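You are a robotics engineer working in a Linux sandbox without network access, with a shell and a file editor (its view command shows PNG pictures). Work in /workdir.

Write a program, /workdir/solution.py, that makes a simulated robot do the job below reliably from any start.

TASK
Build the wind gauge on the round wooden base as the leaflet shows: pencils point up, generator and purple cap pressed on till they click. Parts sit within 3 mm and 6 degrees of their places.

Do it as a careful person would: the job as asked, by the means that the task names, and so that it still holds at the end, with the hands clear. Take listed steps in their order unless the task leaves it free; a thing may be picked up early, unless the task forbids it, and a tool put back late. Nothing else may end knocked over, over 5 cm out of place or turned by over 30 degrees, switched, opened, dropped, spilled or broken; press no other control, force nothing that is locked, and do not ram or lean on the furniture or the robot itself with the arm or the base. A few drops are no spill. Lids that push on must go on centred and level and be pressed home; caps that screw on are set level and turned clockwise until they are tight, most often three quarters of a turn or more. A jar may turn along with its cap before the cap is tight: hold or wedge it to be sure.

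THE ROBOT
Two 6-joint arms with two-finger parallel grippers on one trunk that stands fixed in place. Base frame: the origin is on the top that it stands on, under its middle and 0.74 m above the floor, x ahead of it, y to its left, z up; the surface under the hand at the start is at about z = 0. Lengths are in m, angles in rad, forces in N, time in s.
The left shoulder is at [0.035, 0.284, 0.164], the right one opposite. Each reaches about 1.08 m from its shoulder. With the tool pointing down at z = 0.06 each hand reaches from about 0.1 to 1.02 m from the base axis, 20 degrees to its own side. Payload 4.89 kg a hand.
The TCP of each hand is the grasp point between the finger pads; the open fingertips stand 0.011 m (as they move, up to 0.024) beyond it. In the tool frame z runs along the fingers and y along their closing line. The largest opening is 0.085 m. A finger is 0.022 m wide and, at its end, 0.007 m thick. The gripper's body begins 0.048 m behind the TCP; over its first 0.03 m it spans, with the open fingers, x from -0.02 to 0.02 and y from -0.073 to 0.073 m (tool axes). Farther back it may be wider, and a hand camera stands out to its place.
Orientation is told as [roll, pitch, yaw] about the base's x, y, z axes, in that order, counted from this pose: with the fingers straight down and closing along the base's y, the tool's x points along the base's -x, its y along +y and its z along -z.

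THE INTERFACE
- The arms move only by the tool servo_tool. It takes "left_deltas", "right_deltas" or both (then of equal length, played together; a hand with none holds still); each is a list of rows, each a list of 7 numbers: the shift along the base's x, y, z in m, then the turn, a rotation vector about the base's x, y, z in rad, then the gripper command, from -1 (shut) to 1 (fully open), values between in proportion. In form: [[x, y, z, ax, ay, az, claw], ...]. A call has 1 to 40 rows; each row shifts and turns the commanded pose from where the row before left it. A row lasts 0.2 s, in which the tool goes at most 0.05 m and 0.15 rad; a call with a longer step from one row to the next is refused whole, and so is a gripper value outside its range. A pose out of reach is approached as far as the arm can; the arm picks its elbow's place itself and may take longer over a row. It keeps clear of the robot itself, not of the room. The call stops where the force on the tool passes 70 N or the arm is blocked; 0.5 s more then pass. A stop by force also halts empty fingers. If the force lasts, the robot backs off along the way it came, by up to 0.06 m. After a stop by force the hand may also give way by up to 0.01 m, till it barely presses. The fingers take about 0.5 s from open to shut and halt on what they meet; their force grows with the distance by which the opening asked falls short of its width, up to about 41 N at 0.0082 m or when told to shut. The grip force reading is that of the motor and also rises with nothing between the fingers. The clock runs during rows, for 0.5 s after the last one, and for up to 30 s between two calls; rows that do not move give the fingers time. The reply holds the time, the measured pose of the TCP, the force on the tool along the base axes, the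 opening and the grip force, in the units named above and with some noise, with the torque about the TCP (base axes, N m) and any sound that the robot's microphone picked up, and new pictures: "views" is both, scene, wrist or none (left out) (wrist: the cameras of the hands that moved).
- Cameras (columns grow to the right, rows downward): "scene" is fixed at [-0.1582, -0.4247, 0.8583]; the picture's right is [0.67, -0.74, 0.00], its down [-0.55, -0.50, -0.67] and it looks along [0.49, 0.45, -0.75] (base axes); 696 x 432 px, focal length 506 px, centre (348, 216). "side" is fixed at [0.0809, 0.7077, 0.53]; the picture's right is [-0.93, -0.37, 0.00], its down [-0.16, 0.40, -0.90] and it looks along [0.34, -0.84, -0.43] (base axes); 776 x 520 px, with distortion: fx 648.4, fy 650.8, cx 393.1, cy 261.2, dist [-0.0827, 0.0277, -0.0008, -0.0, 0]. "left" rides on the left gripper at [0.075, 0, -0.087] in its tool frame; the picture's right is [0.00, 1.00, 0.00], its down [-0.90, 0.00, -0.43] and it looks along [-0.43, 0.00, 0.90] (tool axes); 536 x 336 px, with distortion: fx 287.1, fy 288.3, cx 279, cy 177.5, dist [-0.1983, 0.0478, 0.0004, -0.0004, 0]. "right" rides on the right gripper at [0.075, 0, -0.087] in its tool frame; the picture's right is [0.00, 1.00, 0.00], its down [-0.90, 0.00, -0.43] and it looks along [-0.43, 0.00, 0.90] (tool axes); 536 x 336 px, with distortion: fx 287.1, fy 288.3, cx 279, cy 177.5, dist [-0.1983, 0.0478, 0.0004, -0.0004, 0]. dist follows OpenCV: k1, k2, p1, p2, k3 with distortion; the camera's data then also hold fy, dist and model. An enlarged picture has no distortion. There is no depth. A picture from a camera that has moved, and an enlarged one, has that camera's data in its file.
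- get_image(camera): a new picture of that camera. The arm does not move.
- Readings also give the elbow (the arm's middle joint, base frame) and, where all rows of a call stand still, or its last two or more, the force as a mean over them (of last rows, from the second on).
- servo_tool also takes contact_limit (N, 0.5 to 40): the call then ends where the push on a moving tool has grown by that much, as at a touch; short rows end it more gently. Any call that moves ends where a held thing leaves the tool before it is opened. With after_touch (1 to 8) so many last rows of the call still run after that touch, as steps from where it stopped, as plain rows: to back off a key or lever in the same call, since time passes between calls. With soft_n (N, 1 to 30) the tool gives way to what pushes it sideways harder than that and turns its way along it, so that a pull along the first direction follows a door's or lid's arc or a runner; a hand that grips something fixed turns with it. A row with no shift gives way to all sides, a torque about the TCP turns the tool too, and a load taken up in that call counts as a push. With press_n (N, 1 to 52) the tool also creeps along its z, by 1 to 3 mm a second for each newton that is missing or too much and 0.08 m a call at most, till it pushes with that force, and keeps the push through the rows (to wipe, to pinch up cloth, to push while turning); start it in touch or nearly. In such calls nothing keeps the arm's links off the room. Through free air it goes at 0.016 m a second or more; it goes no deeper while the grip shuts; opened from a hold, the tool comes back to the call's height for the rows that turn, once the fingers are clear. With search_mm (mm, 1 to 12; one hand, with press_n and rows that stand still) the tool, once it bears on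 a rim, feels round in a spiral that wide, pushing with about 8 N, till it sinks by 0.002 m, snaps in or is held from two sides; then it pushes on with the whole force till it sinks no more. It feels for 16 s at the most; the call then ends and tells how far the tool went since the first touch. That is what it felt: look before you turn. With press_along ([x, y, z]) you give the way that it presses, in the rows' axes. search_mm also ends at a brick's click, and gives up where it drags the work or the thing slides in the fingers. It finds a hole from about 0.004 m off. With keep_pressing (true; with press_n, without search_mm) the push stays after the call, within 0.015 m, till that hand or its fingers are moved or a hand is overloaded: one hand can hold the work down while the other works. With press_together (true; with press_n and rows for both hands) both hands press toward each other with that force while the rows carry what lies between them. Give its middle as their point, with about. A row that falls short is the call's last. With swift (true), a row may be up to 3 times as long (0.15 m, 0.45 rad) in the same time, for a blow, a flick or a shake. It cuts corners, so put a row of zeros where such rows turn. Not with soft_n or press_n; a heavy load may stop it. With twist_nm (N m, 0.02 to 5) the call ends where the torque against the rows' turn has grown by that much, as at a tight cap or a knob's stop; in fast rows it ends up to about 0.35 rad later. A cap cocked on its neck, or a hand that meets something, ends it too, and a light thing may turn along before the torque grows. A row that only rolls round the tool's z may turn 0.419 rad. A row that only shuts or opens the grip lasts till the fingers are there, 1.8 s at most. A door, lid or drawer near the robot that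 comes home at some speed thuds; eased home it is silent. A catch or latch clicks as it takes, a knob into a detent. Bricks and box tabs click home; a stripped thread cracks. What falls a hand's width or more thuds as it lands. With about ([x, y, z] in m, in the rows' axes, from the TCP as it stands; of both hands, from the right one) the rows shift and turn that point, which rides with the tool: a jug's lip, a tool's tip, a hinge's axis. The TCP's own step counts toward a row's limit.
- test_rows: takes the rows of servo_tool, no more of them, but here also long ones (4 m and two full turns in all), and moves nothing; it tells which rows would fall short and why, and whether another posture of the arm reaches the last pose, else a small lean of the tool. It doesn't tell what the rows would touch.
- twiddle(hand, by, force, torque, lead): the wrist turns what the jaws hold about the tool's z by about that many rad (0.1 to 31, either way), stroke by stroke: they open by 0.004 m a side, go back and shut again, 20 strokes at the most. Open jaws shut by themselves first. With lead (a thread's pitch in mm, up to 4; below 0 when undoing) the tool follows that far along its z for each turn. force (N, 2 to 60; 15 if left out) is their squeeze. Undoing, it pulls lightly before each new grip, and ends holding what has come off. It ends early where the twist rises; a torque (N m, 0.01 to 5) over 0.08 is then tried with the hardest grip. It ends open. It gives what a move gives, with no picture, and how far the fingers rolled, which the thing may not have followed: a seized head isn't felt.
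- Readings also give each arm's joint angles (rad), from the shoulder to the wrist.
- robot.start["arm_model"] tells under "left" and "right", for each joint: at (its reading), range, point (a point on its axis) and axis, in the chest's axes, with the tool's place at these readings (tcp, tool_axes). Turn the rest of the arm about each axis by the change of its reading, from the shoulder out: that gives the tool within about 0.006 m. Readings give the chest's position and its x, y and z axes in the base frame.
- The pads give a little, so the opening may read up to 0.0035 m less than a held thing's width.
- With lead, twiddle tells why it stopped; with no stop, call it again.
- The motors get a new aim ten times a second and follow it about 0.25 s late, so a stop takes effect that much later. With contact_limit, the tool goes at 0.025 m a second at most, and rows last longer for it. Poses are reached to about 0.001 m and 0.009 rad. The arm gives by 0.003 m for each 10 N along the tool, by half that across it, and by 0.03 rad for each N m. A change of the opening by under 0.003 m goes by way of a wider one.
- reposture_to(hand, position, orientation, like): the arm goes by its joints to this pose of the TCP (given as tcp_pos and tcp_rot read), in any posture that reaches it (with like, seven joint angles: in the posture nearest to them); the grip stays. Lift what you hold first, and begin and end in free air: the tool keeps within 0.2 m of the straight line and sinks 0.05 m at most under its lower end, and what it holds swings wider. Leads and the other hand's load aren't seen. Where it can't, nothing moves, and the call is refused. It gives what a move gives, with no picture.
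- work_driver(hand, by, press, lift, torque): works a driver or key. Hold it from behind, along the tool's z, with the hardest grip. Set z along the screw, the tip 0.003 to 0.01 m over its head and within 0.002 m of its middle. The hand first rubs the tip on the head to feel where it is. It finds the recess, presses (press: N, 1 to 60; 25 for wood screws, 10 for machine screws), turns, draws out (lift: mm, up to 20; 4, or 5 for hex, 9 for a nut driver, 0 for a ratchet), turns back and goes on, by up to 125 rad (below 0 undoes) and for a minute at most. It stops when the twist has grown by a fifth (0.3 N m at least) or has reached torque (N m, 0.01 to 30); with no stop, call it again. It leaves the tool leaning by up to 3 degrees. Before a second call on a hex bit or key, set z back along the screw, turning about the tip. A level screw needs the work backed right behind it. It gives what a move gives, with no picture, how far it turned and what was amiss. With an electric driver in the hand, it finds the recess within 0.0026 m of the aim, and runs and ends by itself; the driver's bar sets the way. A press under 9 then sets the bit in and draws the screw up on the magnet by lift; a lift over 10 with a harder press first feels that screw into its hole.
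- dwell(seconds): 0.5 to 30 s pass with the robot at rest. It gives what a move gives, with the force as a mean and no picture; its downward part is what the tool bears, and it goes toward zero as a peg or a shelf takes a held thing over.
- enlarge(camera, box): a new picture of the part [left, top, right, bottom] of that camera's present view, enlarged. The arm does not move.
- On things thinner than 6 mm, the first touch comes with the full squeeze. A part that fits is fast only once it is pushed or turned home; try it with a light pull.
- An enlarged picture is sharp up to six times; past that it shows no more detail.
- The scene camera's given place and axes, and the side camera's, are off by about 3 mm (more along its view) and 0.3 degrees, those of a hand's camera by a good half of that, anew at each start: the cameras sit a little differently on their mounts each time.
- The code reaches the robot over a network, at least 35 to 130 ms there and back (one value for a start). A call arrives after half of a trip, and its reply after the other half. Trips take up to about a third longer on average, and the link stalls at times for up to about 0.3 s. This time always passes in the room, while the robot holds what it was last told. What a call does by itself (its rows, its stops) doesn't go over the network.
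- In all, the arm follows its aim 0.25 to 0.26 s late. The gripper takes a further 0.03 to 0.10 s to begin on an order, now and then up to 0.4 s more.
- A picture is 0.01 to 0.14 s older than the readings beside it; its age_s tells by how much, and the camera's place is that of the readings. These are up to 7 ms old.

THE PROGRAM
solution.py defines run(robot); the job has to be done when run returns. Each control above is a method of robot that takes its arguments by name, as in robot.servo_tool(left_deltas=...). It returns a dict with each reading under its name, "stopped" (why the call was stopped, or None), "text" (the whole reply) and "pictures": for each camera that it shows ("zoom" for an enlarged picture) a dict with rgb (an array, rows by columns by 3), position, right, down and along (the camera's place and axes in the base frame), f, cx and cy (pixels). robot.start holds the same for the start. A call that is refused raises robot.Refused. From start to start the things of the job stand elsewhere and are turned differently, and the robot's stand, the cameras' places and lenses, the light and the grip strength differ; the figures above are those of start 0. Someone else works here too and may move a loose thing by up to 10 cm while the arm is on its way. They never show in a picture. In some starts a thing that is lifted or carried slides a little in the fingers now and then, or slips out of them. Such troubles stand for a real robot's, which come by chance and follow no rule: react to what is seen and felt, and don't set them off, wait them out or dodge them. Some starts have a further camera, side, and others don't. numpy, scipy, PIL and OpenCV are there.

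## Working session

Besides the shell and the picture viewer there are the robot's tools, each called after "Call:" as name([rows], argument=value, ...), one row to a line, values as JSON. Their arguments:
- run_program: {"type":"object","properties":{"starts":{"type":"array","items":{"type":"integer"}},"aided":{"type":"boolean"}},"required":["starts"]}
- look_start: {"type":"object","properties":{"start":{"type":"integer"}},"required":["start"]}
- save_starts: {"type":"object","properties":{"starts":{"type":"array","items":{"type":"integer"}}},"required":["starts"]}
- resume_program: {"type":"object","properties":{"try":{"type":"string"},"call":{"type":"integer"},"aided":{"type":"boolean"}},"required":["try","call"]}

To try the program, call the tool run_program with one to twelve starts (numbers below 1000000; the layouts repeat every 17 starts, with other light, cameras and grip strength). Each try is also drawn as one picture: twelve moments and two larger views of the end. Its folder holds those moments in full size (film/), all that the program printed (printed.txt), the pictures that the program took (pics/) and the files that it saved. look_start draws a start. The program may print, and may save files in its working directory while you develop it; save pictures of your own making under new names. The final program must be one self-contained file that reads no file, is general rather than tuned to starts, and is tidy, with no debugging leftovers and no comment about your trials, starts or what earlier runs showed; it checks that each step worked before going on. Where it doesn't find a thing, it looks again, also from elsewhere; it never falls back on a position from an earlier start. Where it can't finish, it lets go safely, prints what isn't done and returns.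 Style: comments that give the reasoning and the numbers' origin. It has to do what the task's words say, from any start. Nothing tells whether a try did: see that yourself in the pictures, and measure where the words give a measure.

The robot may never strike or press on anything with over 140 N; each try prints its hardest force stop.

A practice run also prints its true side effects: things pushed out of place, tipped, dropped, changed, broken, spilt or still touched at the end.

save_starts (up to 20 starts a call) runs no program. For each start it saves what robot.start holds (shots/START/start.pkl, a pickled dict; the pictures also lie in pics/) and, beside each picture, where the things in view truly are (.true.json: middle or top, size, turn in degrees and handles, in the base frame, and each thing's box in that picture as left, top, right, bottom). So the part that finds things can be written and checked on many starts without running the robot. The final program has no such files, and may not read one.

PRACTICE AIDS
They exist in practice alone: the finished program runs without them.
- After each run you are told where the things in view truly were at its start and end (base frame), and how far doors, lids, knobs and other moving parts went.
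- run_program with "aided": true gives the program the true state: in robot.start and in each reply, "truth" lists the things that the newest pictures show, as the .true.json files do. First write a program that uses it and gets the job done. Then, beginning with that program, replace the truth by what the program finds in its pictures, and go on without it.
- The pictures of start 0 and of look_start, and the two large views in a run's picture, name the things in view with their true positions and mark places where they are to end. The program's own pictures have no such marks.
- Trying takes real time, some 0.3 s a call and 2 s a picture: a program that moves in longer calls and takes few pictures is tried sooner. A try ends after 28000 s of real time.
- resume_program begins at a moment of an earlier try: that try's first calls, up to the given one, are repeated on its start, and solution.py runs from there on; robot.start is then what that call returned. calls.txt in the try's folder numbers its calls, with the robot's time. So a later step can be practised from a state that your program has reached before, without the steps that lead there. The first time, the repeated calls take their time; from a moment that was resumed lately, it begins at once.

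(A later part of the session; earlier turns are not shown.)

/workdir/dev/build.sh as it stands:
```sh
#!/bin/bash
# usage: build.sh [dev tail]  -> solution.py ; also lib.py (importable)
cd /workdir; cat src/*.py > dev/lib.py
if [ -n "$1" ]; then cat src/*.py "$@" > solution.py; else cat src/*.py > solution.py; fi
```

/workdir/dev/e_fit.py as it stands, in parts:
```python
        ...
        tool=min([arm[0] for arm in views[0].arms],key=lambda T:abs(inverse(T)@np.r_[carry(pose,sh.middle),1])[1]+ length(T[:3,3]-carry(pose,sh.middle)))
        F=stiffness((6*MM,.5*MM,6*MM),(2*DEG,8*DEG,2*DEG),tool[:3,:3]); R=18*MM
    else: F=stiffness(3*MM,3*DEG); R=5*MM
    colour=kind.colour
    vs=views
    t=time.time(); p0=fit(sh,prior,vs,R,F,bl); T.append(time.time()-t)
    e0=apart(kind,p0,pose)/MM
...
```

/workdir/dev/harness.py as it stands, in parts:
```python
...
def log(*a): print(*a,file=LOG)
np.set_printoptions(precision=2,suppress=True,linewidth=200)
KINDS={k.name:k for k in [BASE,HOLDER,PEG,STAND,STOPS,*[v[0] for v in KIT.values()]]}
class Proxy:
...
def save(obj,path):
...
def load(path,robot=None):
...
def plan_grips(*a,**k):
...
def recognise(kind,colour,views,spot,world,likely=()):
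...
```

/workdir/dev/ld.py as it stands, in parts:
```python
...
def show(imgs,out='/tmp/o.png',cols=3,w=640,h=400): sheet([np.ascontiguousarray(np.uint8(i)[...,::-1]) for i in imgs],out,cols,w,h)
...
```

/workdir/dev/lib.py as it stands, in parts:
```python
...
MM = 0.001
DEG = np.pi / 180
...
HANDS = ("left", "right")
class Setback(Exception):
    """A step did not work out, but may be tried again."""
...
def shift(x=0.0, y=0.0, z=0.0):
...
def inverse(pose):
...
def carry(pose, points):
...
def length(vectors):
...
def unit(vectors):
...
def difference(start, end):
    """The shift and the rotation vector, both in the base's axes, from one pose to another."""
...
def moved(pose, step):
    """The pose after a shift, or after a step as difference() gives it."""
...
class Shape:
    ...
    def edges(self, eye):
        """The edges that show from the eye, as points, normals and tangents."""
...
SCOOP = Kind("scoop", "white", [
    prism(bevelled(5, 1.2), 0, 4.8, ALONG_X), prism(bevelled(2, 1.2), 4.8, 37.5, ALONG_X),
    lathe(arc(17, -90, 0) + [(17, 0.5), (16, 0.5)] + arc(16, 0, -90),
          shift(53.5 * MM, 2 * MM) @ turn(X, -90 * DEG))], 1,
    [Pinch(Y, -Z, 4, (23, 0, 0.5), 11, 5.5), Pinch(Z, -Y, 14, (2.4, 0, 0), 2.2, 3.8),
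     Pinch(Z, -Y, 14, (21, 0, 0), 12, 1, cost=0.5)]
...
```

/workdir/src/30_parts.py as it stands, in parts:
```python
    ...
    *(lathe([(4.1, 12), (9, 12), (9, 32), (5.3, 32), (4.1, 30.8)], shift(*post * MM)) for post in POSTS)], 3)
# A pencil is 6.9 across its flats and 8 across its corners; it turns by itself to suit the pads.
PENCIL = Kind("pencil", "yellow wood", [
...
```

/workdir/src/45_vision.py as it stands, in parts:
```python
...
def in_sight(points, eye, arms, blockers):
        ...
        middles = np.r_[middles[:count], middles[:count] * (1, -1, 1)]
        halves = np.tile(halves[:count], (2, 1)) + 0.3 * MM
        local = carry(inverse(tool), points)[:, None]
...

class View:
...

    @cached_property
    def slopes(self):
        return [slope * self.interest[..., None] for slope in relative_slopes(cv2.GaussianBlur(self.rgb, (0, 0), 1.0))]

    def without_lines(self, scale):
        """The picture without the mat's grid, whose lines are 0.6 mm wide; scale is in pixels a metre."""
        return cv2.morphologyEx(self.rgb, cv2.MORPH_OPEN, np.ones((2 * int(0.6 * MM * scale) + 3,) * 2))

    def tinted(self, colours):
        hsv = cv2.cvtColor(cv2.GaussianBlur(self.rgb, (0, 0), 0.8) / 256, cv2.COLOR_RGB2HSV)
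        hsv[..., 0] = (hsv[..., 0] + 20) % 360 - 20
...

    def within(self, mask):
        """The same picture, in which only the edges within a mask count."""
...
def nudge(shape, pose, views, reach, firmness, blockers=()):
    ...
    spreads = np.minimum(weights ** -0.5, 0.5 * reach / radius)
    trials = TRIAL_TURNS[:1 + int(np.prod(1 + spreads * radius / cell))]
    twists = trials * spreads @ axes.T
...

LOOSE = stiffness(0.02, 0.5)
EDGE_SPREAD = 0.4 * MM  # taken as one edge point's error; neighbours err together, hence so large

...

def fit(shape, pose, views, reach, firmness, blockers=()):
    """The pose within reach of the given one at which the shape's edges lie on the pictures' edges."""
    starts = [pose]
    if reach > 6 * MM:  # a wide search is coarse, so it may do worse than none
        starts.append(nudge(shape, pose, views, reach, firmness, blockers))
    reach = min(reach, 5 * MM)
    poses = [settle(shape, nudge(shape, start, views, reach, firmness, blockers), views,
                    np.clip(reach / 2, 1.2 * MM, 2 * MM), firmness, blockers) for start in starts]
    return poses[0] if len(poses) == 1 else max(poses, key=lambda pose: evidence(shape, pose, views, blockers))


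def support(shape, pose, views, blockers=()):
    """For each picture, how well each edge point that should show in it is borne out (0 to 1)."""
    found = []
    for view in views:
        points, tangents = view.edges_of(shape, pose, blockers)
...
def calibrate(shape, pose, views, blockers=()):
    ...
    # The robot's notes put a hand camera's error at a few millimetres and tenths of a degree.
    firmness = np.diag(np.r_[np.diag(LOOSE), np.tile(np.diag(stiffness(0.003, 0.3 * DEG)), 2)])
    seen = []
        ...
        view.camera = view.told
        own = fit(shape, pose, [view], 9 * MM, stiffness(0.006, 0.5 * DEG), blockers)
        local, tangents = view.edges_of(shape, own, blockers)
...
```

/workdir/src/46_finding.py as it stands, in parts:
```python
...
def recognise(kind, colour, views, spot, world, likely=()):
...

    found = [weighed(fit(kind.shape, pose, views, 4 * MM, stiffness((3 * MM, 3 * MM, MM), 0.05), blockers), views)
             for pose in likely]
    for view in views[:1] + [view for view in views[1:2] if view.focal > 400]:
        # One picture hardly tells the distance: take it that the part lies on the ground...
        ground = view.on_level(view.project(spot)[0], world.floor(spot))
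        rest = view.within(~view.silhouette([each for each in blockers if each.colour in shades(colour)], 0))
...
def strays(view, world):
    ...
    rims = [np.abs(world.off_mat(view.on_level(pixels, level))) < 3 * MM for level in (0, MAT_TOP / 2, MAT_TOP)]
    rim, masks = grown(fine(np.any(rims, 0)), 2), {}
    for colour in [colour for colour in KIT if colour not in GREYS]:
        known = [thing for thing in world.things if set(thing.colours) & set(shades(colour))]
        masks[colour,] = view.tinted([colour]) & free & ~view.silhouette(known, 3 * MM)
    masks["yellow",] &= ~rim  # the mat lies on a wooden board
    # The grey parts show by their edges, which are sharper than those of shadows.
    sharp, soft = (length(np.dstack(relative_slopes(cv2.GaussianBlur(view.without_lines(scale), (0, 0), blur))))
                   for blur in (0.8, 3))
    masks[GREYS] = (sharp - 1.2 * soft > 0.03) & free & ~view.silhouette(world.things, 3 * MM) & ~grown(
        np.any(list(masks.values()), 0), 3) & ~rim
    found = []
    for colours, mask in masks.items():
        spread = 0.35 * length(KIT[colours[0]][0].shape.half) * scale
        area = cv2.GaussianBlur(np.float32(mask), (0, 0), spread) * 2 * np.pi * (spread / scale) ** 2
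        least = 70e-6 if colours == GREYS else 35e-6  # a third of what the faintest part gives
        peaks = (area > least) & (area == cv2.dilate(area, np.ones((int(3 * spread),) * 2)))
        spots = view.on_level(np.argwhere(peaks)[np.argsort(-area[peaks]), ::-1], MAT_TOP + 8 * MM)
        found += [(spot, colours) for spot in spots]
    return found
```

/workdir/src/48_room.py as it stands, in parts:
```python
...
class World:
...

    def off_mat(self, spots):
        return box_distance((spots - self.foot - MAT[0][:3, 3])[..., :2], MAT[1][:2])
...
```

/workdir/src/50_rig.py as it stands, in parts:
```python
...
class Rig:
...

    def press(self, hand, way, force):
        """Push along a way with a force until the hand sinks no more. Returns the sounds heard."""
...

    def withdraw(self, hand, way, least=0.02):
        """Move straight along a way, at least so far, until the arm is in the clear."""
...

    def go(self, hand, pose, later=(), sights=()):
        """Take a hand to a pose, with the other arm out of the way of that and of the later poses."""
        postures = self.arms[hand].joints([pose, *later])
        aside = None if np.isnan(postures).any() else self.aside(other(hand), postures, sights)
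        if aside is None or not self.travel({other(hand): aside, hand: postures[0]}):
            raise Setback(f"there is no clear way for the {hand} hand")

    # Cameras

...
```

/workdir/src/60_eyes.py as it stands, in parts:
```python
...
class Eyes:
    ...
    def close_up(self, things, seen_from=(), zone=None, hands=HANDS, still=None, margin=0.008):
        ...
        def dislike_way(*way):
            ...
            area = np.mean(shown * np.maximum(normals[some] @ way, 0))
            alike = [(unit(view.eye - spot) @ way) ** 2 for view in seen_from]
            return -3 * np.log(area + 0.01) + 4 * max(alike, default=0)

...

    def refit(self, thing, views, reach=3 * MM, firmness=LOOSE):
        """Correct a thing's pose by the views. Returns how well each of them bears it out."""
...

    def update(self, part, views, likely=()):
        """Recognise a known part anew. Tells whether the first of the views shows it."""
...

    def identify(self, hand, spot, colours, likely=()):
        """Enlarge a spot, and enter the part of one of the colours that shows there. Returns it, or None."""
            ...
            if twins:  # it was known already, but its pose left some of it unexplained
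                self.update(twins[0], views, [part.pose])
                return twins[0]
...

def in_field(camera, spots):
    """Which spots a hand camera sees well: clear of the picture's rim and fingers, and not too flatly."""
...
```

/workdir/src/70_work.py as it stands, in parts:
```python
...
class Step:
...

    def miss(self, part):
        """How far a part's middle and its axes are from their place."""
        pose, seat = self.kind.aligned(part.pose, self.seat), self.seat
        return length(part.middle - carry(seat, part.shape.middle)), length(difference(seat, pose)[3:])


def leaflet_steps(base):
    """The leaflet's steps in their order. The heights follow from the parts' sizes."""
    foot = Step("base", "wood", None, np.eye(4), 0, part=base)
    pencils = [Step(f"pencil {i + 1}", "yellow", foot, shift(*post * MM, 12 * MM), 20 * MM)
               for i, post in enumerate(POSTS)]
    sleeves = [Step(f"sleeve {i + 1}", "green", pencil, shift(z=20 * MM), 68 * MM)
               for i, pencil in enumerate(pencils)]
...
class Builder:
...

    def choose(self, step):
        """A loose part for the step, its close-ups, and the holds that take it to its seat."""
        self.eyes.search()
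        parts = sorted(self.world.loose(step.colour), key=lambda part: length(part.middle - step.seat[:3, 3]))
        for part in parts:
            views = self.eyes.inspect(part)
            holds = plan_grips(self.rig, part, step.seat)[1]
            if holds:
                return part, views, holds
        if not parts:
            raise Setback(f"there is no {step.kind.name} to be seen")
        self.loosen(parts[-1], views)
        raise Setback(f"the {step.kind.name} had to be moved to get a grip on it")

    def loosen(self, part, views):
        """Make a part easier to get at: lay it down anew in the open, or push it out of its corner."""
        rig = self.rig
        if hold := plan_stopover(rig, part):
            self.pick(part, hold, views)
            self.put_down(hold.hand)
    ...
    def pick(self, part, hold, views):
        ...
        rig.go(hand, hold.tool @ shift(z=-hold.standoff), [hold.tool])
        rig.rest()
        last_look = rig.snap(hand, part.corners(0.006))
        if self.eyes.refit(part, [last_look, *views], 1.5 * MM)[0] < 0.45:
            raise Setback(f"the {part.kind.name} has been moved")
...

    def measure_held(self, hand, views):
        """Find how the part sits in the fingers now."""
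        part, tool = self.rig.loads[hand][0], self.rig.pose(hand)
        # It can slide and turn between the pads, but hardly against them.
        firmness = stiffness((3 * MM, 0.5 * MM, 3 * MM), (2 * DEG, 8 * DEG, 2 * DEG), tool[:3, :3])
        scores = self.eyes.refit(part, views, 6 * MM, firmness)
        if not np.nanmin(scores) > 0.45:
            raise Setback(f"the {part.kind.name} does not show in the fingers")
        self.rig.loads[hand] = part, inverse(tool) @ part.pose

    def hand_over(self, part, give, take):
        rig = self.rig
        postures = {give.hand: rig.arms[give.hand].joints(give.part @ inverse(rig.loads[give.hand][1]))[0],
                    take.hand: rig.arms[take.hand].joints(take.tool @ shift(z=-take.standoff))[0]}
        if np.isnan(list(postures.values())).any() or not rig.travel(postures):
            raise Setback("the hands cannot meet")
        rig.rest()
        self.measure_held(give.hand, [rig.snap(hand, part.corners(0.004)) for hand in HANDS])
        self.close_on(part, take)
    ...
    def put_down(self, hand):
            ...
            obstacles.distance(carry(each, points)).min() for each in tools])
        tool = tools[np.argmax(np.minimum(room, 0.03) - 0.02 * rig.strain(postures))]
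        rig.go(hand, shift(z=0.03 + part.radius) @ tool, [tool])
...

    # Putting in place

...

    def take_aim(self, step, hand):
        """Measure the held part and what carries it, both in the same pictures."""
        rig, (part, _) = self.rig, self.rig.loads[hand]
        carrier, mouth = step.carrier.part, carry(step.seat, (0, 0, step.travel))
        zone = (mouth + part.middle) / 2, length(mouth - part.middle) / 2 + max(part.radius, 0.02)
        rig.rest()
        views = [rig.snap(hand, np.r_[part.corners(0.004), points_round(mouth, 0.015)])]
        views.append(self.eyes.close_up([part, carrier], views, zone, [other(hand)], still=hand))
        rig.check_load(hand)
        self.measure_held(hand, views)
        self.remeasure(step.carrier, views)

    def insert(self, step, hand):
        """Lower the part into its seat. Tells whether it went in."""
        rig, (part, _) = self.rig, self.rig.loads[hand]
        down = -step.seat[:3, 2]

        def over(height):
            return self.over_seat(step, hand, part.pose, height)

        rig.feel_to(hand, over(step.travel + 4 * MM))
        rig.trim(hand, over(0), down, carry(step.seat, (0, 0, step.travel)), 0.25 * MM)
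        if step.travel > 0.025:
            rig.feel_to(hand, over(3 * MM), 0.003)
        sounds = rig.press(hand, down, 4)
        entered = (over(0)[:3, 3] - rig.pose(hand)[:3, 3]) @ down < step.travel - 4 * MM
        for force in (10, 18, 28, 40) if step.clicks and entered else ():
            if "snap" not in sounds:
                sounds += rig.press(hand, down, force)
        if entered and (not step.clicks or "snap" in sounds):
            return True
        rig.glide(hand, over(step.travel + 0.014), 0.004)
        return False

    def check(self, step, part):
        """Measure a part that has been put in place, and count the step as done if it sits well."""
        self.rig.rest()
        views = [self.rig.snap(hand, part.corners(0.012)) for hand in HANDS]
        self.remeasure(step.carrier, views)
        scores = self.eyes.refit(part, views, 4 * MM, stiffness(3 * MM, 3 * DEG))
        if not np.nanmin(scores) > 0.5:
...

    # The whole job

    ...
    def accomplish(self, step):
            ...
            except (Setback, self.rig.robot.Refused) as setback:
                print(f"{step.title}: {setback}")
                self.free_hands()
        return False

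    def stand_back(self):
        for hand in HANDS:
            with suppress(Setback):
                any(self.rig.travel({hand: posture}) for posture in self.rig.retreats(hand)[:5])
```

View /tmp/o.png

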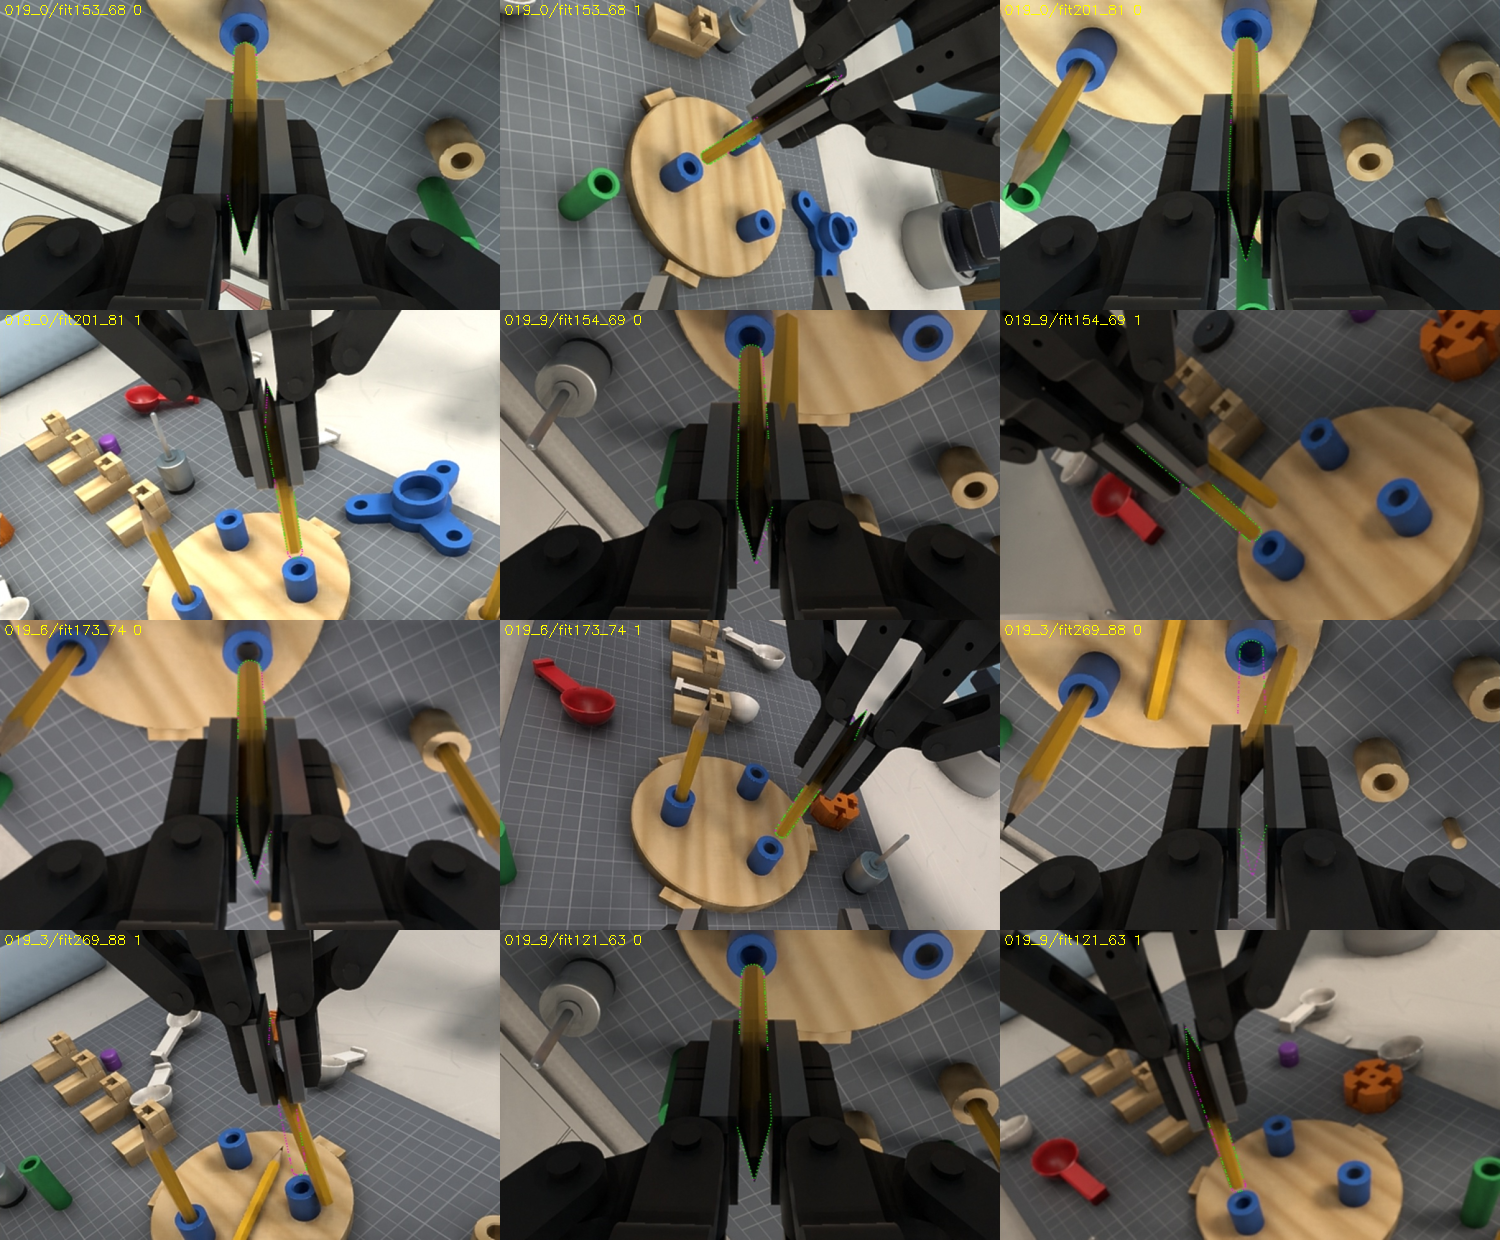

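```bash
cd /workdir; python - <<'EOF'
p='src/45_vision.py'; s=open(p).read()
s=s.replace("trials = TRIAL_TURNS[:1 + int(np.prod(1 + spreads * radius / cell))]","trials = TRIAL_TURNS[:int(2 * np.prod(1 + spreads * radius / cell))]")
s=s.replace("halves = np.tile(halves[:count], (2, 1)) + 0.3 * MM","halves = np.tile(halves[:count], (2, 1)) + 0.8 * MM")
open(p,'w').write(s)
p='dev/e_fit.py'; s=open(p).read()
s=s.replace("(2*DEG,8*DEG,2*DEG)","(.7*DEG,8*DEG,.7*DEG)").replace("vs=views\n","vs=[v.only([kind.colour,*kind.trimmings]+(['red'] if kind is SCOOP else [])) for v in views] if len(sys.argv)>3 else views\n")
open(p,'w').write(s)
EOF
dev/build.sh dev/harness.py dev/t_full.py; (dev/py dev/e_fit.py held 2 > /tmp/held.txt 2>&1 &) ; dev/py dev/e_fit.py held 2 only | cut -c1-150; sleep 5; echo; tail -9 /tmp/held.txt; grep base /tmp/held.txt
```

```text
  base 0/fit153_68_pencil [0.87 0.8 ] [0.75 0.79] 0.7
0/fit153_68_pencil e3.6 [ 0.13  0.08 -0.08  2.44 -3.82 -0.02] [0.75 0.79] [0.68 0.7 ] from [-7.38 -4.28  3.04  0.92 -1.59 -0.01]
  base 0/fit201_81_pencil [0.81 0.64] [0.73 0.75] 1.7
0/fit201_81_pencil e2.5 [-0.34 -0.66  1.75  0.6  -1.05  0.01] [0.73 0.75] [0.63 0.91] from [-6.51 -6.69  1.51 -0.85  0.83  0.  ]
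0/fit559_159_scoop e12.1 [ 0.33 -2.25 15.54 17.3   1.14 -0.76] [0.83 0.73] [0.44 0.71] from [-0.09  9.06  8.13 -0.43 -0.    0.  ]
  base 0/fit734_192_scoop [0.74 0.68] [0.65 0.76] 1.5
0/fit734_192_scoop e1.1 [-0.32  0.01  0.03 -0.67 -0.44  1.29] [0.65 0.76] [0.76 0.71] from [-7.03 -0.6  -5.04 -0.68  7.26  0.09]
  base 0/fit810_206_scoop [0.89 0.41] [0.86 0.64] 5.9
  base 0/fit916_224_scoop [0.87 0.63] [0.91 0.64] 1.3
  base 14/fit107_38_pencil [0.88 0.81] [0.66 0.69] 5.7
14/fit107_38_pencil e2.5 [-0.76 -0.43  1.95  0.94 -0.46  0.06] [0.66 0.69] [0.64 0.74] from [-3.51 -3.52  1.91  3.47 -3.48 -0.02]
14/fit107_38_pencil e2.3 [-0.74 -0.5   2.02 -0.42  0.97  0.03] [0.66 0.69] [0.69 0.8 ] from [-10.89 -10.9    6.23  -3.96   3.97   0.02]
  base 14/fit143_45_pencil [0.9  0.72] [0.81 0.74] 1.7
14/fit143_45_pencil e9.2 [ 1.47  1.93 -5.3   6.68 -5.42 -0.03] [0.81 0.74] [0.8  0.36] from [-15.63 -15.81   3.06  -8.09   8.02   0.1 ]
  base 14/fit245_78_pencil [0.91 0.64] [0.59 0.75] 3.5
3/fit103_54_pencil e7.6 [-0.15 -0.33  0.31 -5.54  7.9   0.1 ] [0.84 0.84] [0.61 0.7 ] from [17.31  9.78  5.84  3.66 -6.43 -0.07]
3/fit103_54_pencil e1.3 [ 0.05 -0.04  0.22 -0.99  1.14  0.01] [0.84 0.84] [0.71 0.83] from [-12.34  -7.04   2.05  -5.42   9.54   0.11]
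  base 3/fit147_64_pencil [0.89 0.8 ] [0.67 0.85] 3.9
3/fit147_64_pencil e2.4 [ 0.85  0.2  -1.55  0.59 -2.01 -0.06] [0.67 0.85] [0.53 0.72] from [-11.41 -11.03  -4.61  -2.87   2.96   0.02]
3/fit147_64_pencil e8.2 [ 2.58  2.06 -7.11  2.69 -3.3   0.04] [0.67 0.85] [0.62 0.59] from [ 3.94  3.86 -5.6   7.98 -8.23 -0.06]
  base 3/fit269_88_pencil [0.33 0.23] [0.18 0.34] 10.6
3/fit269_88_pencil e16.9 [15.71 16.73  3.63  5.69 -6.14  0.02] [0.18 0.34] [0.3  0.33] from [14.76 14.45  3.89  6.82 -6.97 -0.  ]
3/fit269_88_pencil e7.5 [ 2.76  3.73  5.08 -0.39  1.17 -0.  ] [0.18 0.34] [0.16 0.4 ] from [ 3.08  3.01  4.55  3.96 -4.04 -0.  ]
  base 3/fit363_121_pencil [0.77 0.62] [0.52 0.7 ] 4.2
3/fit363_121_pencil e7.2 [ 1.95 -2.25 -6.15 -3.73 -3.37 -0.02] [0.52 0.7 ] [0.72 0.52] from [ 7.03 -7.1  -0.39 -7.94 -7.87 -0.  ]
  base 6/fit137_67_pencil [0.84 0.86] [0.78 0.71] 6.5
6/fit137_67_pencil e6.7 [-0.84 -0.78  1.9  -5.77  5.3   0.15] [0.78 0.71] [0.75 0.87] from [10.88 10.71  9.17  7.09 -7.1  -0.12]
  base 6/fit173_74_pencil [0.68 0.76] [0.7  0.72] 3.1
6/fit173_74_pencil e7.6 [-0.84 -1.12  2.53 -7.25  5.31 -0.11] [0.7  0.72] [0.48 0.74] from [ 3.96  6.86  1.35  0.76 -0.44  0.  ]
6/fit173_74_pencil e8.8 [ 2.27  3.67  3.96  8.67 -5.36  0.1 ] [0.7  0.72] [0.65 0.64] from [ 2.52  4.4   4.57  9.95 -5.74  0.05]
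7/fit113_58_pencil e1.8 [ 0.06  0.04 -0.07  1.23 -1.92  0.02] [0.81 0.83] [0.67 0.83] from [ 2.98  3.07  7.99  6.92 -6.9   0.07]
7/fit113_58_pencil e2.8 [ 0.14  0.04 -0.1   1.86 -2.98  0.02] [0.81 0.83] [0.67 0.88] from [-4.4  -4.45 -3.93  2.76 -2.75  0.03]
  base 7/fit147_65_pencil [0.85 0.77] [0.75 0.72] 5.9
7/fit147_65_pencil e4.5 [-0.04 -0.16  0.08 -4.47  3.58 -0.05] [0.75 0.72] [0.79 0.75] from [ 9.53  9.64  1.98  2.74 -2.71  0.  ]
7/fit147_65_pencil e5.0 [ 0.31  0.38 -0.83  4.64 -3.8   0.04] [0.75 0.72] [0.63 0.74] from [ 2.27  2.3   2.46  7.13 -7.05  0.01]
  base 7/fit186_73_pencil [0.9  0.89] [0.68 0.9 ] 1.3
7/fit186_73_pencil e4.2 [ 0.08  0.18 -0.1   3.41 -4.03 -0.02] [0.68 0.9 ] [0.69 0.75] from [ 0.86  0.86 -0.98  6.5  -6.51 -0.01]
7/fit186_73_pencil e4.5 [-0.16 -0.04 -0.08 -3.28  4.59  0.02] [0.68 0.9 ] [0.64 0.73] from [15.17 15.15  1.87  6.92 -6.93 -0.01]
  base 9/fit121_63_pencil [0.83 0.5 ] [0.48 0.61] 7.8
9/fit121_63_pencil e8.8 [  0.1   -0.65  -0.11 -10.39   4.24   0.33] [0.48 0.61] [0.47 0.76] from [ 6.78 11.57 -4.19  4.6  -2.7  -0.01]
9/fit121_63_pencil e1.4 [ 0.06  0.06 -0.03  1.51 -0.98  0.  ] [0.48 0.61] [0.5  0.66] from [-2.08 -3.55  0.05  4.06 -2.39 -0.01]
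  base 9/fit154_69_pencil [0.72 0.89] [0.71 0.87] 1.2
9/fit154_69_pencil e18.1 [  4.69   7.33 -14.17  11.    -6.78   0.05] [0.71 0.87] [0.64 0.31] from [ 5.76  9.94  0.31  2.57 -1.49  0.  ]
9/fit154_69_pencil e1.9 [ 0.07 -0.03 -0.04  2.31  0.1  -0.  ] [0.71 0.87] [0.67 0.89] from [ 5.37  9.28  1.4   9.62 -5.57 -0.  ]
  base 9/fit203_80_pencil [0.91 0.7 ] [0.75 0.74] 1.7
9/fit203_80_pencil e8.8 [ 1.34  2.14 -5.29  6.85 -4.63 -0.04] [0.75 0.74] [0.7  0.61] from [ -6.17 -10.69  -6.59  -3.42   1.96   0.03]
pencil 36 2.66 26
sleeve 18 0.02 0
deck 32 0.03 0
generator 2 0.28 0
hub 2 0.03 0
scoop 28 0.18 2
disc 2 0.1 0
cap 2 0.06 0
0.5273723797719987

pencil 36 3.81 23
sleeve 18 0.02 0
deck 32 0.03 0
generator 2 0.03 0
hub 2 0.03 0
scoop 28 0.2 3
disc 2 0.03 0
cap 2 0.06 0
0.5389896299018234
  base 0/fit201_81_pencil [0.81 0.64] [0.62 0.7 ] 7.2
  base 0/fit734_192_scoop [0.74 0.68] [0.64 0.76] 1.5
  base 0/fit810_206_scoop [0.89 0.41] [0.86 0.64] 5.9
  base 0/fit916_224_scoop [0.87 0.63] [0.91 0.64] 1.3
  base 3/fit269_88_pencil [0.33 0.23] [0.27 0.37] 11.0
  base 9/fit121_63_pencil [0.83 0.5 ] [0.85 0.52] 0.1
  base 9/fit154_69_pencil [0.72 0.89] [0.82 0.87] 0.7
  base 9/fit203_80_pencil [0.91 0.7 ] [0.89 0.75] 1.4
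```

```bash
cd /workdir; grep -h "TEXT" runs/019_*/log.txt | sed 's/[0-9.]\+/N/g' | cut -c1-260 | sort | uniq -c | sort -rn | head -20; grep -n -B1 "other arm" runs/019_*/log.txt | cut -c1-330 | head -20
cat > /tmp/t1.py <<'EOF'
from ld import *
seen={}; ims=[]
for run in (3,9,0,14,7,6):
  n=0
  for f in sorted(glob.glob(f'runs/019_start{run}/rec*.pkl'))[::-1][::3]:
    kind,colour,views,spot,world,likely=load(f)
    for v in views:
        key=tuple(v.eye.round(4))
        if v.focal<400 and key not in seen and world.foot is not None and v.shows(points_round(world.foot+.024*Z,.04)).all() and n<(3 if run==3 else 1):
            seen[key]=1; n+=1
            hsv=cv2.cvtColor(cv2.GaussianBlur(v.rgb,(0,0),.8)/256,cv2.COLOR_RGB2HSV)
            c=v.project(world.foot+.024*Z)[0].astype(int); r=70
            box=lambda im:cv2.getRectSubPix(np.float32(im),(2*r,2*r),tuple(map(float,c)))
            ims+=[box(v.rgb),cv2.applyColorMap(np.uint8(box(hsv[...,1])*255),cv2.COLORMAP_JET)[...,::-1]]
            save((v,world),f'/tmp/wide_{run}_{n}.pkl')
show(ims,cols=6,w=250,h=250)
EOF
dev/py /tmp/t1.py
```

```text
      2       TEXT ['left hand out of reach, approached as far as the arm can: row N (row N: the arm would meet the other arm; short by N m and N rad)'] []
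      2       TEXT ['heard: snap'] ['heard']
      1       TEXT ['stopped in row N (left hand): the held thing left the tool; the commanded pose is now the measured one'] ['stopped in row N (left hand)']
      1       TEXT ["stopped in row N (right hand): the force on the tool changed by as much as was asked; the commanded pose now lies on the row's line, as far along as the tool got"] ['stopped in row N (right hand)']
runs/019_start0/log.txt-727-   #609 t1151.0 l 25r d[-164.37  -55.7  -105.8 ] c0.04 {} -> [ 216.8 -137.7  118.4] F[0.7, 0.2, 0.2] op44.0 
runs/019_start0/log.txt:728:      TEXT ['left hand out of reach, approached as far as the arm can: row 17 (row 17: the arm would meet the other arm; short by 0.004 m and 0.052 rad)'] []
--
runs/019_start6/log.txt-220-   #206 t421.9 l 13r d[ 115.65 -127.19  175.32] c0.04 {} -> [426.5 212.4 242.2] F[-0.2, 0.2, 0.0] op43.9 
runs/019_start6/log.txt:221:      TEXT ['left hand out of reach, approached as far as the arm can: row 9 (row 9: the arm would meet the other arm; short by 0.02 m and 0.07 rad)'] []
```

View /tmp/o.png

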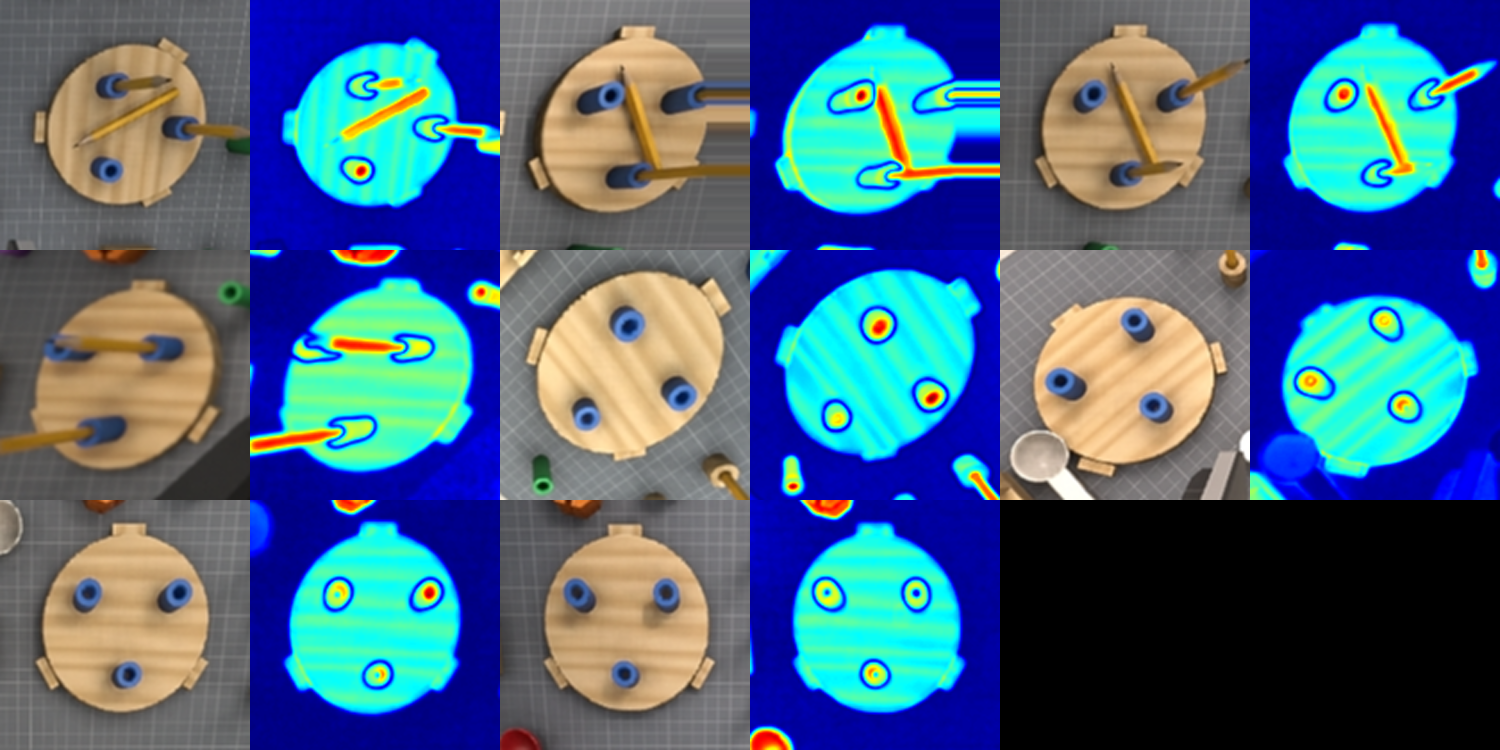

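```bash
cd /workdir; python - <<'EOF'
def edit(p,*pairs):
    s=open(p).read()
    for a,b in pairs:
        if isinstance(a,tuple):
            i=s.index(a[0]); j=s.index(a[1],i) if a[1] else len(s); s=s[:i]+b+s[j:]
        else:
            assert s.count(a)==1,(p,a,s.count(a)); s=s.replace(a,b)
    open(p,'w').write(s)
open('dev/ed.py','w').write('''def edit(p,*pairs):
    p='/workdir/'+p; s=open(p).read()
    for a,b in pairs:
        if isinstance(a,tuple):
            i=s.index(a[0]); j=s.index(a[1],i) if a[1] else len(s); s=s[:i]+b+s[j:]
        else:
            assert s.count(a)==1,(p,a,s.count(a)); s=s.replace(a,b)
    open(p,'w').write(s)
''')
edit('src/30_parts.py',('''# A pencil is 6.9''','''SOCKETS = Kind("sockets", "blue", BASE.solids[1:], 3)
# A pencil is 6.9'''))
edit('src/45_vision.py',
(('    def tinted(self','    def within('),'''    @cached_property
    def hsv(self):
        hsv = cv2.cvtColor(cv2.GaussianBlur(self.rgb, (0, 0), 0.8) / 256, cv2.COLOR_RGB2HSV)
        hsv[..., 0] = (hsv[..., 0] + 20) % 360 - 20
        return hsv

    def tinted(self, colours):
        return np.any([cv2.inRange(self.hsv, *TINTS[colour]) for colour in colours], 0)

'''),
(('def fit(','def support('),'''def fit(shape, pose, views, reach, firmness, blockers=()):
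    """The pose within reach of the given one at which the shape's edges lie on the pictures' edges."""
    near = min(reach, 5 * MM)
    found = settle(shape, nudge(shape, pose, views, near, firmness, blockers), views,
                   np.clip(near / 2, 1.2 * MM, 2 * MM), firmness, blockers)
    if reach > near:  # a wide search is coarse, so it has to do clearly better
        rival = fit(shape, nudge(shape, pose, views, reach, firmness, blockers), views, near, firmness, blockers)
        if 0.9 * evidence(shape, rival, views, blockers) > evidence(shape, found, views, blockers) + 5:
            return rival
    return found


'''),
('own = fit(shape, pose, [view], 9 * MM,','own = fit(shape, pose, [view], 10 * MM,'),
('''LOOSE = stiffness(0.02, 0.5)
''',''),
('np.diag(LOOSE)','np.diag(stiffness(0.02, 0.5))'))
edit('src/46_finding.py',
(('    found = [weighed(fit(kind.shape, pose, views, 4','    for view in views[:1]'),'''    reach = 4 * MM if len(views) == 1 else 14 * MM
    found = [weighed(fit(kind.shape, pose, views, reach, stiffness((4 * MM, 4 * MM, MM), 0.05), blockers), views)
             for pose in likely]
'''),
('ground = view.on_level(view.project(spot)[0], world.floor(spot))','ground = world.ground(view.eye, spot)'),
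(('    rim, masks = grown(','    found = []\n    for colours'),'''    rim, masks = grown(fine(np.any(rims, 0)), 2), {}
    # What has fallen on the base is more vivid than its wood, or paler.
    base, *things = *world.things, Thing(SOCKETS, world.things[0].pose)
    on_base = view.silhouette([base], 3 * MM)
    wood = view.hsv[on_base & view.tinted(["wood"]), 1]
    vividness = view.hsv[..., 1] - (np.median(wood) if len(wood) else 0.4)
    pale = ~grown(~on_base, 8 * MM * scale) & ~grown(vividness > -0.2, 1.5 * MM * scale)

    def unexplained(colour):
        known = [thing for thing in things if set(thing.colours) & set(shades(colour))]
        return free & ~view.silhouette(known, 3 * MM) & ~(on_base & (vividness < 0.15) & ("wood" in shades(colour)))

    for colour in [colour for colour in KIT if colour not in GREYS]:
        masks[colour,] = view.tinted([colour]) & unexplained(colour)
    masks["yellow",] &= ~rim  # the mat lies on a wooden board
    # Elsewhere the grey parts show by their edges, which are sharper than those of shadows.
    sharp, soft = (length(np.dstack(relative_slopes(cv2.GaussianBlur(view.without_lines(scale), (0, 0), blur))))
                   for blur in (0.8, 3))
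    explained = view.silhouette(world.things, 3 * MM) | grown(np.any(list(masks.values()), 0), 3) | rim
    masks[GREYS] = ((sharp - 1.2 * soft > 0.03) & ~explained | pale) & unexplained(GREYS[0])
'''))
edit('src/48_room.py',
('''    def off_mat(self, spots):''','''    def ground(self, eye, spot):
        """Where the line of sight through a spot meets the floor, or else the tower."""
        points = np.linspace(eye, eye + (spot - eye) * (self.floor(spot) - eye[2]) / (spot - eye)[2], 300)
        hits = np.arange(300) == 299
        for thing in self.things:
            if not thing.loose and length((thing.pose[:3, 3] - self.foot)[:2]) < 0.05:
                hits |= thing.shape.holds(carry(inverse(thing.pose), points))
        return points[np.argmax(hits)]

    def off_mat(self, spots):'''))
edit('src/50_rig.py',
(('    def press(self','    def withdraw('),'''    def press(self, hand, way, force, most):
        """Push along a way with a force until the hand sinks no more, or has sunk by the most.

        Tells whether something clicked.
        """
        start, sunk, clicked = self.pose(hand)[:3, 3], [-1.0, 0.0], False
        while sunk[-2] + 0.3 * MM < sunk[-1] < most:
            stopped = self.play(hand, [], pause=6, press_n=force, press_along=list(map(float, way)))
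            sunk.append(most if stopped else (self.pose(hand)[:3, 3] - start) @ way)
            clicked |= "snap" in str(self.reading.get("heard"))
        return clicked

'''),
(('    def go(self','    # Cameras'),'''    def try_to_go(self, hand, pose, later=(), sights=()):
        """Take a hand to a pose, with the other arm out of the way of that and of the later poses."""
        postures = self.arms[hand].joints([pose, *later])
        aside = None if np.isnan(postures).any() else self.aside(other(hand), postures, sights)
        return aside is not None and self.travel({other(hand): aside, hand: postures[0]})

    def go(self, hand, pose, later=()):
        if not self.try_to_go(hand, pose, later):
            raise Setback(f"there is no clear way for the {hand} hand")

'''),
('''def try_to_go(self, hand, pose, later=(), sights=()):''','''def try_to_go(self, hand, pose, later):'''),
('''self.aside(other(hand), postures, sights)
        return aside is not None''','''self.aside(other(hand), postures)
        return aside is not None'''))
edit('src/60_eyes.py',
('''            alike = [(unit(view.eye - spot) @ way) ** 2 for view in seen_from]
            return -3 * np.log(area + 0.01) + 4 * max(alike, default=0)''',
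'''            # Most edges stand upright, and those tell nothing new from the opposite side.
            alike = [4 * (sight @ way) ** 2 + 3 * (unit(np.cross(Z, sight)) @ unit(np.cross(Z, way))) ** 2
                     for sight in (unit(view.eye - spot) for view in seen_from)]
            return -3 * np.log(area + 0.01) + max(alike, default=0)'''),
('def refit(self, thing, views, reach=3 * MM, firmness=LOOSE):','def refit(self, thing, views, reach, firmness):'),
(('    def update(self','    def identify('),'''    def update(self, part, views, likely):
        """Recognise a known part anew. Tells whether the views show it."""
        others = copy(self.world)
        others.things = [thing for thing in self.world.things if thing is not part]
        found = recognise(part.kind, part.colour, views, part.middle, others, [part.pose, *likely])
        part.pose, part.evidence = found.pose, found.evidence
        return not mean_of_known([likeness(part, view, others.near(part.middle, 0.1)) for view in views]) < 0.5

    def inspect(self, part):
        """Measure a loose part in two close-ups, which are returned, and make sure of what lies round it."""
        self.recent, views, earlier = [], [], part.pose
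        for margin in 0.02, 0.01:
            views.insert(0, self.close_up([part], views, margin=margin))
            if not self.update(part, views, [earlier] * (len(views) - 1)):
                self.world.forget(part)
                raise Setback(f"the {part.kind.name} is not where it was seen")
            self.review(views[0].hand, part.middle, part)
        return views

'''),
('''def in_field(''','''def mean_of_known(scores):
    return np.nan if np.isnan(scores).all() else np.nanmean(scores)


def in_field('''))
edit('src/70_work.py',
(('    def miss(self','def leaflet_steps'),'''    def miss(self, part):
        """How far a part is off its seat: sideways, in height and in angle."""
        off = inverse(self.seat) @ self.kind.aligned(part.pose, self.seat)
        return length(off[:2, 3]), off[2, 3], length(difference(np.eye(4), off)[3:])

    def is_met_by(self, part):
        """Whether a part sits in the seat, as far as its play lets it: a scoop sags by 4 degrees."""
        aside, height, angle = self.miss(part)
        return aside < 2.5 * MM and abs(height) < 1.8 * MM and angle < 7 * DEG


'''),
(('    def choose(self','    def loosen('),'''    def choose(self, step):
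        """A loose part for the step, its close-ups, and the holds that take it to its seat.

        There are no holds if the part is in its seat already.
        """
        self.eyes.search()
        parts = sorted(self.world.loose(step.colour), key=lambda part: length(part.middle - step.seat[:3, 3]))
        for part in parts:
            views = self.eyes.inspect(part)
            if step.is_met_by(part):
                return part, views, []
            if holds := plan_grips(self.rig, part, step.seat)[1]:
                return part, views, holds
        if not parts:
            raise Setback(f"there is no {step.kind.name} to be seen")
        self.loosen(parts[-1], views)
        raise Setback(f"the {step.kind.name} had to be moved to get a grip on it")

'''),
('[last_look, *views], 1.5 * MM)[0] < 0.45','[last_look, *views], 3 * MM, stiffness(2 * MM, 3 * DEG))[0] < 0.4'),
(('    def measure_held(','    def hand_over('),'''    def measure_held(self, hand, views):
        """Find how the part sits in the fingers now. Tells whether it shows there."""
        self.rig.rest()  # the fingers take a moment to shut after a slip
        self.rig.check_load(hand)
        part, tool = self.rig.loads[hand][0], self.rig.pose(hand)
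        # It can slide and turn between the pads, but hardly against them.
        firmness = stiffness((6 * MM, 0.5 * MM, 6 * MM), (DEG, 8 * DEG, DEG), tool[:3, :3])
        shows = mean_of_known(self.eyes.refit(part, views, 18 * MM, firmness)) > 0.55
        if shows:
            self.rig.loads[hand] = part, inverse(tool) @ part.pose
        part.pose = tool @ self.rig.loads[hand][1]
        return shows

    def both_views(self, part, margin):
        self.rig.rest()
        return [self.rig.snap(hand, part.corners(margin)) for hand in HANDS]

'''),
('''        rig.rest()
        self.measure_held(give.hand, [rig.snap(hand, part.corners(0.004)) for hand in HANDS])
''','''        if not self.measure_held(give.hand, self.both_views(part, 0.012)):
            raise Setback(f"the {part.kind.name} does not show in the fingers")
'''),
(('        tool = tools[np.argmax(np.minimum(room','    # Putting in place'),'''        for tool in tools[np.argsort(0.02 * rig.strain(postures) - np.minimum(room, 0.03))[:20]]:
            if rig.try_to_go(hand, shift(z=0.05 + part.radius) @ tool, [tool]):
                rig.feel_to(hand, shift(z=0.008) @ tool)
                rig.press(hand, -Z, 2, 0.03)
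                self.let_go(hand, rig.opening(hand) + 0.012)
                return
        raise Setback(f"there is no place to lay the {part.kind.name} down")

    def free_hands(self):
        """Leave both hands empty and in the clear."""
        rig = self.rig
        for hand in HANDS:
            if rig.clearance(hand, rig.posture(hand), rig.obstacles())[0] < rig.LEAST / 2:
                rig.withdraw(hand, Z)
        for hand in HANDS:
            if rig.loads[hand]:
                self.put_down(hand)
            rig.order_fingers(hand, rig.IDLE_OPENING)

'''),
(('    def take_aim(','    # The whole job'),'''    def take_aim(self, step, hand):
        """Measure the held part and what carries it, both in the same pictures. Tells whether the part shows."""
        rig, (part, _) = self.rig, self.rig.loads[hand]
        carrier, mouth = step.carrier.part, carry(step.seat, (0, 0, step.travel))
        zone = (mouth + part.middle) / 2, length(mouth - part.middle) / 2 + max(part.radius, 0.02)
        rig.rest()
        views = [rig.snap(hand, np.r_[part.corners(0.008), points_round(mouth, 0.015)])]
        views.append(self.eyes.close_up([part, carrier], views, zone, [other(hand)], still=hand))
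        if not self.measure_held(hand, views):
            return False
        self.remeasure(step.carrier, views)
        return True

    def insert(self, step, hand):
        """Lower the part into its seat, or else take it up again. Tells whether it is seated."""
        rig, (part, _) = self.rig, self.rig.loads[hand]
        down = -step.seat[:3, 2]

        def over(height):
            return self.over_seat(step, hand, part.pose, height)

        rig.feel_to(hand, over(step.travel + 4 * MM))
        rig.trim(hand, over(0), down, carry(step.seat, (0, 0, step.travel)), 0.25 * MM)
        if step.travel > 0.025:
            rig.feel_to(hand, over(3 * MM), 0.003)
        # The force rises by steps, each only after a look has shown that the part has gone in straight.
        for force in (4, 10, 18, 28, 40) if step.clicks else (4, 8, 14):
            if rig.press(hand, down, force, step.miss(part)[1] + 3 * MM) and step.clicks:
                return True
            self.measure_held(hand, self.both_views(part, 0.01))
            if step.is_met_by(part) and not step.clicks:
                return True
            aside, height, angle = step.miss(part)
            if aside > 2.5 * MM or angle > 7 * DEG or not -2 * MM < height < step.travel - 3 * MM:
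                break
        rig.glide(hand, moved(rig.pose(hand), down * (height - step.travel - 0.014)), 0.004)
        return False

    def check(self, step, part):
        """Measure a part that the hand has left in its seat."""
        views = self.both_views(part, 0.012)
        self.remeasure(step.carrier, views)
        shows = mean_of_known(self.eyes.refit(part, views, 5 * MM, stiffness(3 * MM, 3 * DEG))) > 0.55
        if step.clicks and not (shows and step.is_met_by(part)):
            part.pose = step.seat  # it was heard to click, and a pull would take the tower apart
        elif not (shows and step.is_met_by(part)):
            raise Setback(f"the {part.kind.name} does not show in its place")

    def attempt(self, step):
        self.free_hands()
        part, views, holds = self.choose(step)
        if holds:
            self.pick(part, holds[0], views)
            if len(holds) > 2:
                self.hand_over(part, *holds[1:3])
            hand = holds[-1].hand
            self.bring(step, holds[-1])
            if not any(self.take_aim(step, hand) and self.insert(step, hand) for _ in range(3)):
                raise Setback(f"the {part.kind.name} does not go in")
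            self.let_go(hand, holds[-1].opening)
            self.check(step, part)
        part.pose, part.loose, step.part = part.kind.aligned(part.pose, step.seat), False, part

'''),
('''                print(f"{step.title}: {setback}")
                self.free_hands()
''','''                print(f"{step.title}: {setback}")
'''),
(('    def stand_back(',None),'''    def stand_back(self):
        rig = self.rig
        for hand in HANDS:
            any(rig.travel({hand: posture, other(hand): rig.posture(other(hand))}) for posture in rig.retreats(hand)[:5])


'''))
EOF
sed -i 's/self.update(twins\[0\], views, \[part.pose\])/self.update(twins[0], views, [part.pose])/' src/60_eyes.py
sed -i 's/BASE,HOLDER,PEG/BASE,SOCKETS,HOLDER,PEG/' dev/harness.py
dev/build.sh dev/harness.py dev/t_full.py; grep -n LOOSE src/*.py
cat > /tmp/t2.py <<'EOF'
from ld import *
for f in sorted(glob.glob('/tmp/wide_*.pkl')):
    v,w=load(f); t=time.time(); st=strays(v,w); print(f,[(c[0],((s-w.foot)*1000).round()) for s,c in st],f'{time.time()-t:.1f}')
    for s,c in st:
        if length((s-w.foot)[:2])<.07:
            p=recognise(KIT[c[0]][0],c[0],[v],s,w); print('   ',p.middle-w.foot,p.evidence,likeness(p,v,w.near(s,.1)))
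EOF
dev/py /tmp/t2.py
```

```text
/tmp/wide_0_1.pkl [('yellow', array([ 112., -211.,   20.])), ('orange', array([ 104., -208.,   20.])), ('white', array([  86., -169.,   20.])), ('white', array([-63.,  75.,  20.])), ('white', array([ 157., -225.,   20.]))] 0.2
/tmp/wide_14_1.pkl [('green', array([-86., 168.,  20.])), ('white', array([-159.,  -81.,   20.])), ('white', array([ -52., -164.,   20.]))] 0.2
/tmp/wide_3_1.pkl [('yellow', array([ 5.,  7., 20.])), ('white', array([152., -67.,  20.])), ('white', array([154.,   0.,  20.])), ('white', array([152.,  75.,  20.]))] 0.2
    [-0.04  0.04  0.05] 0.13595498731031996 0.3571555256479116
/tmp/wide_3_2.pkl [('yellow', array([-2., 15., 20.])), ('white', array([  37., -298.,   20.])), ('white', array([157., -61.,  20.])), ('white', array([ -65., -225.,   20.])), ('white', array([ 155., -159.,   20.]))] 0.2
    [-0.03 -0.05  0.03] -1.9385125914692276 0.28665641725733254
/tmp/wide_3_3.pkl [('yellow', array([-3.,  9., 20.])), ('white', array([151.,  83.,  20.])), ('white', array([ 137., -258.,   20.])), ('white', array([ 152., -154.,   20.])), ('white', array([156., -86.,  20.])), ('white', array([147.,  13.,  20.])), ('white', array([151., -31.,  20.])), ('white', array([160., 228.,  20.]))] 0.2
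    [-0.02  0.03  0.07] -3.9981221593411687 0.2574440387205402
/tmp/wide_6_1.pkl [('white', array([ 121., -248.,   20.])), ('white', array([ 147., -133.,   20.])), ('white', array([69., -4., 20.])), ('white', array([  9., 104.,  20.]))] 0.2
    [ 0.07 -0.    0.04] 7.812983340490742 0.48021638900817903
/tmp/wide_7_1.pkl [('white', array([ 153., -197.,   20.])), ('white', array([ 153., -104.,   20.]))] 0.2
/tmp/wide_9_1.pkl [('white', array([-209.,  256.,   20.])), ('white', array([-54., 255.,  20.]))] 0.2
```

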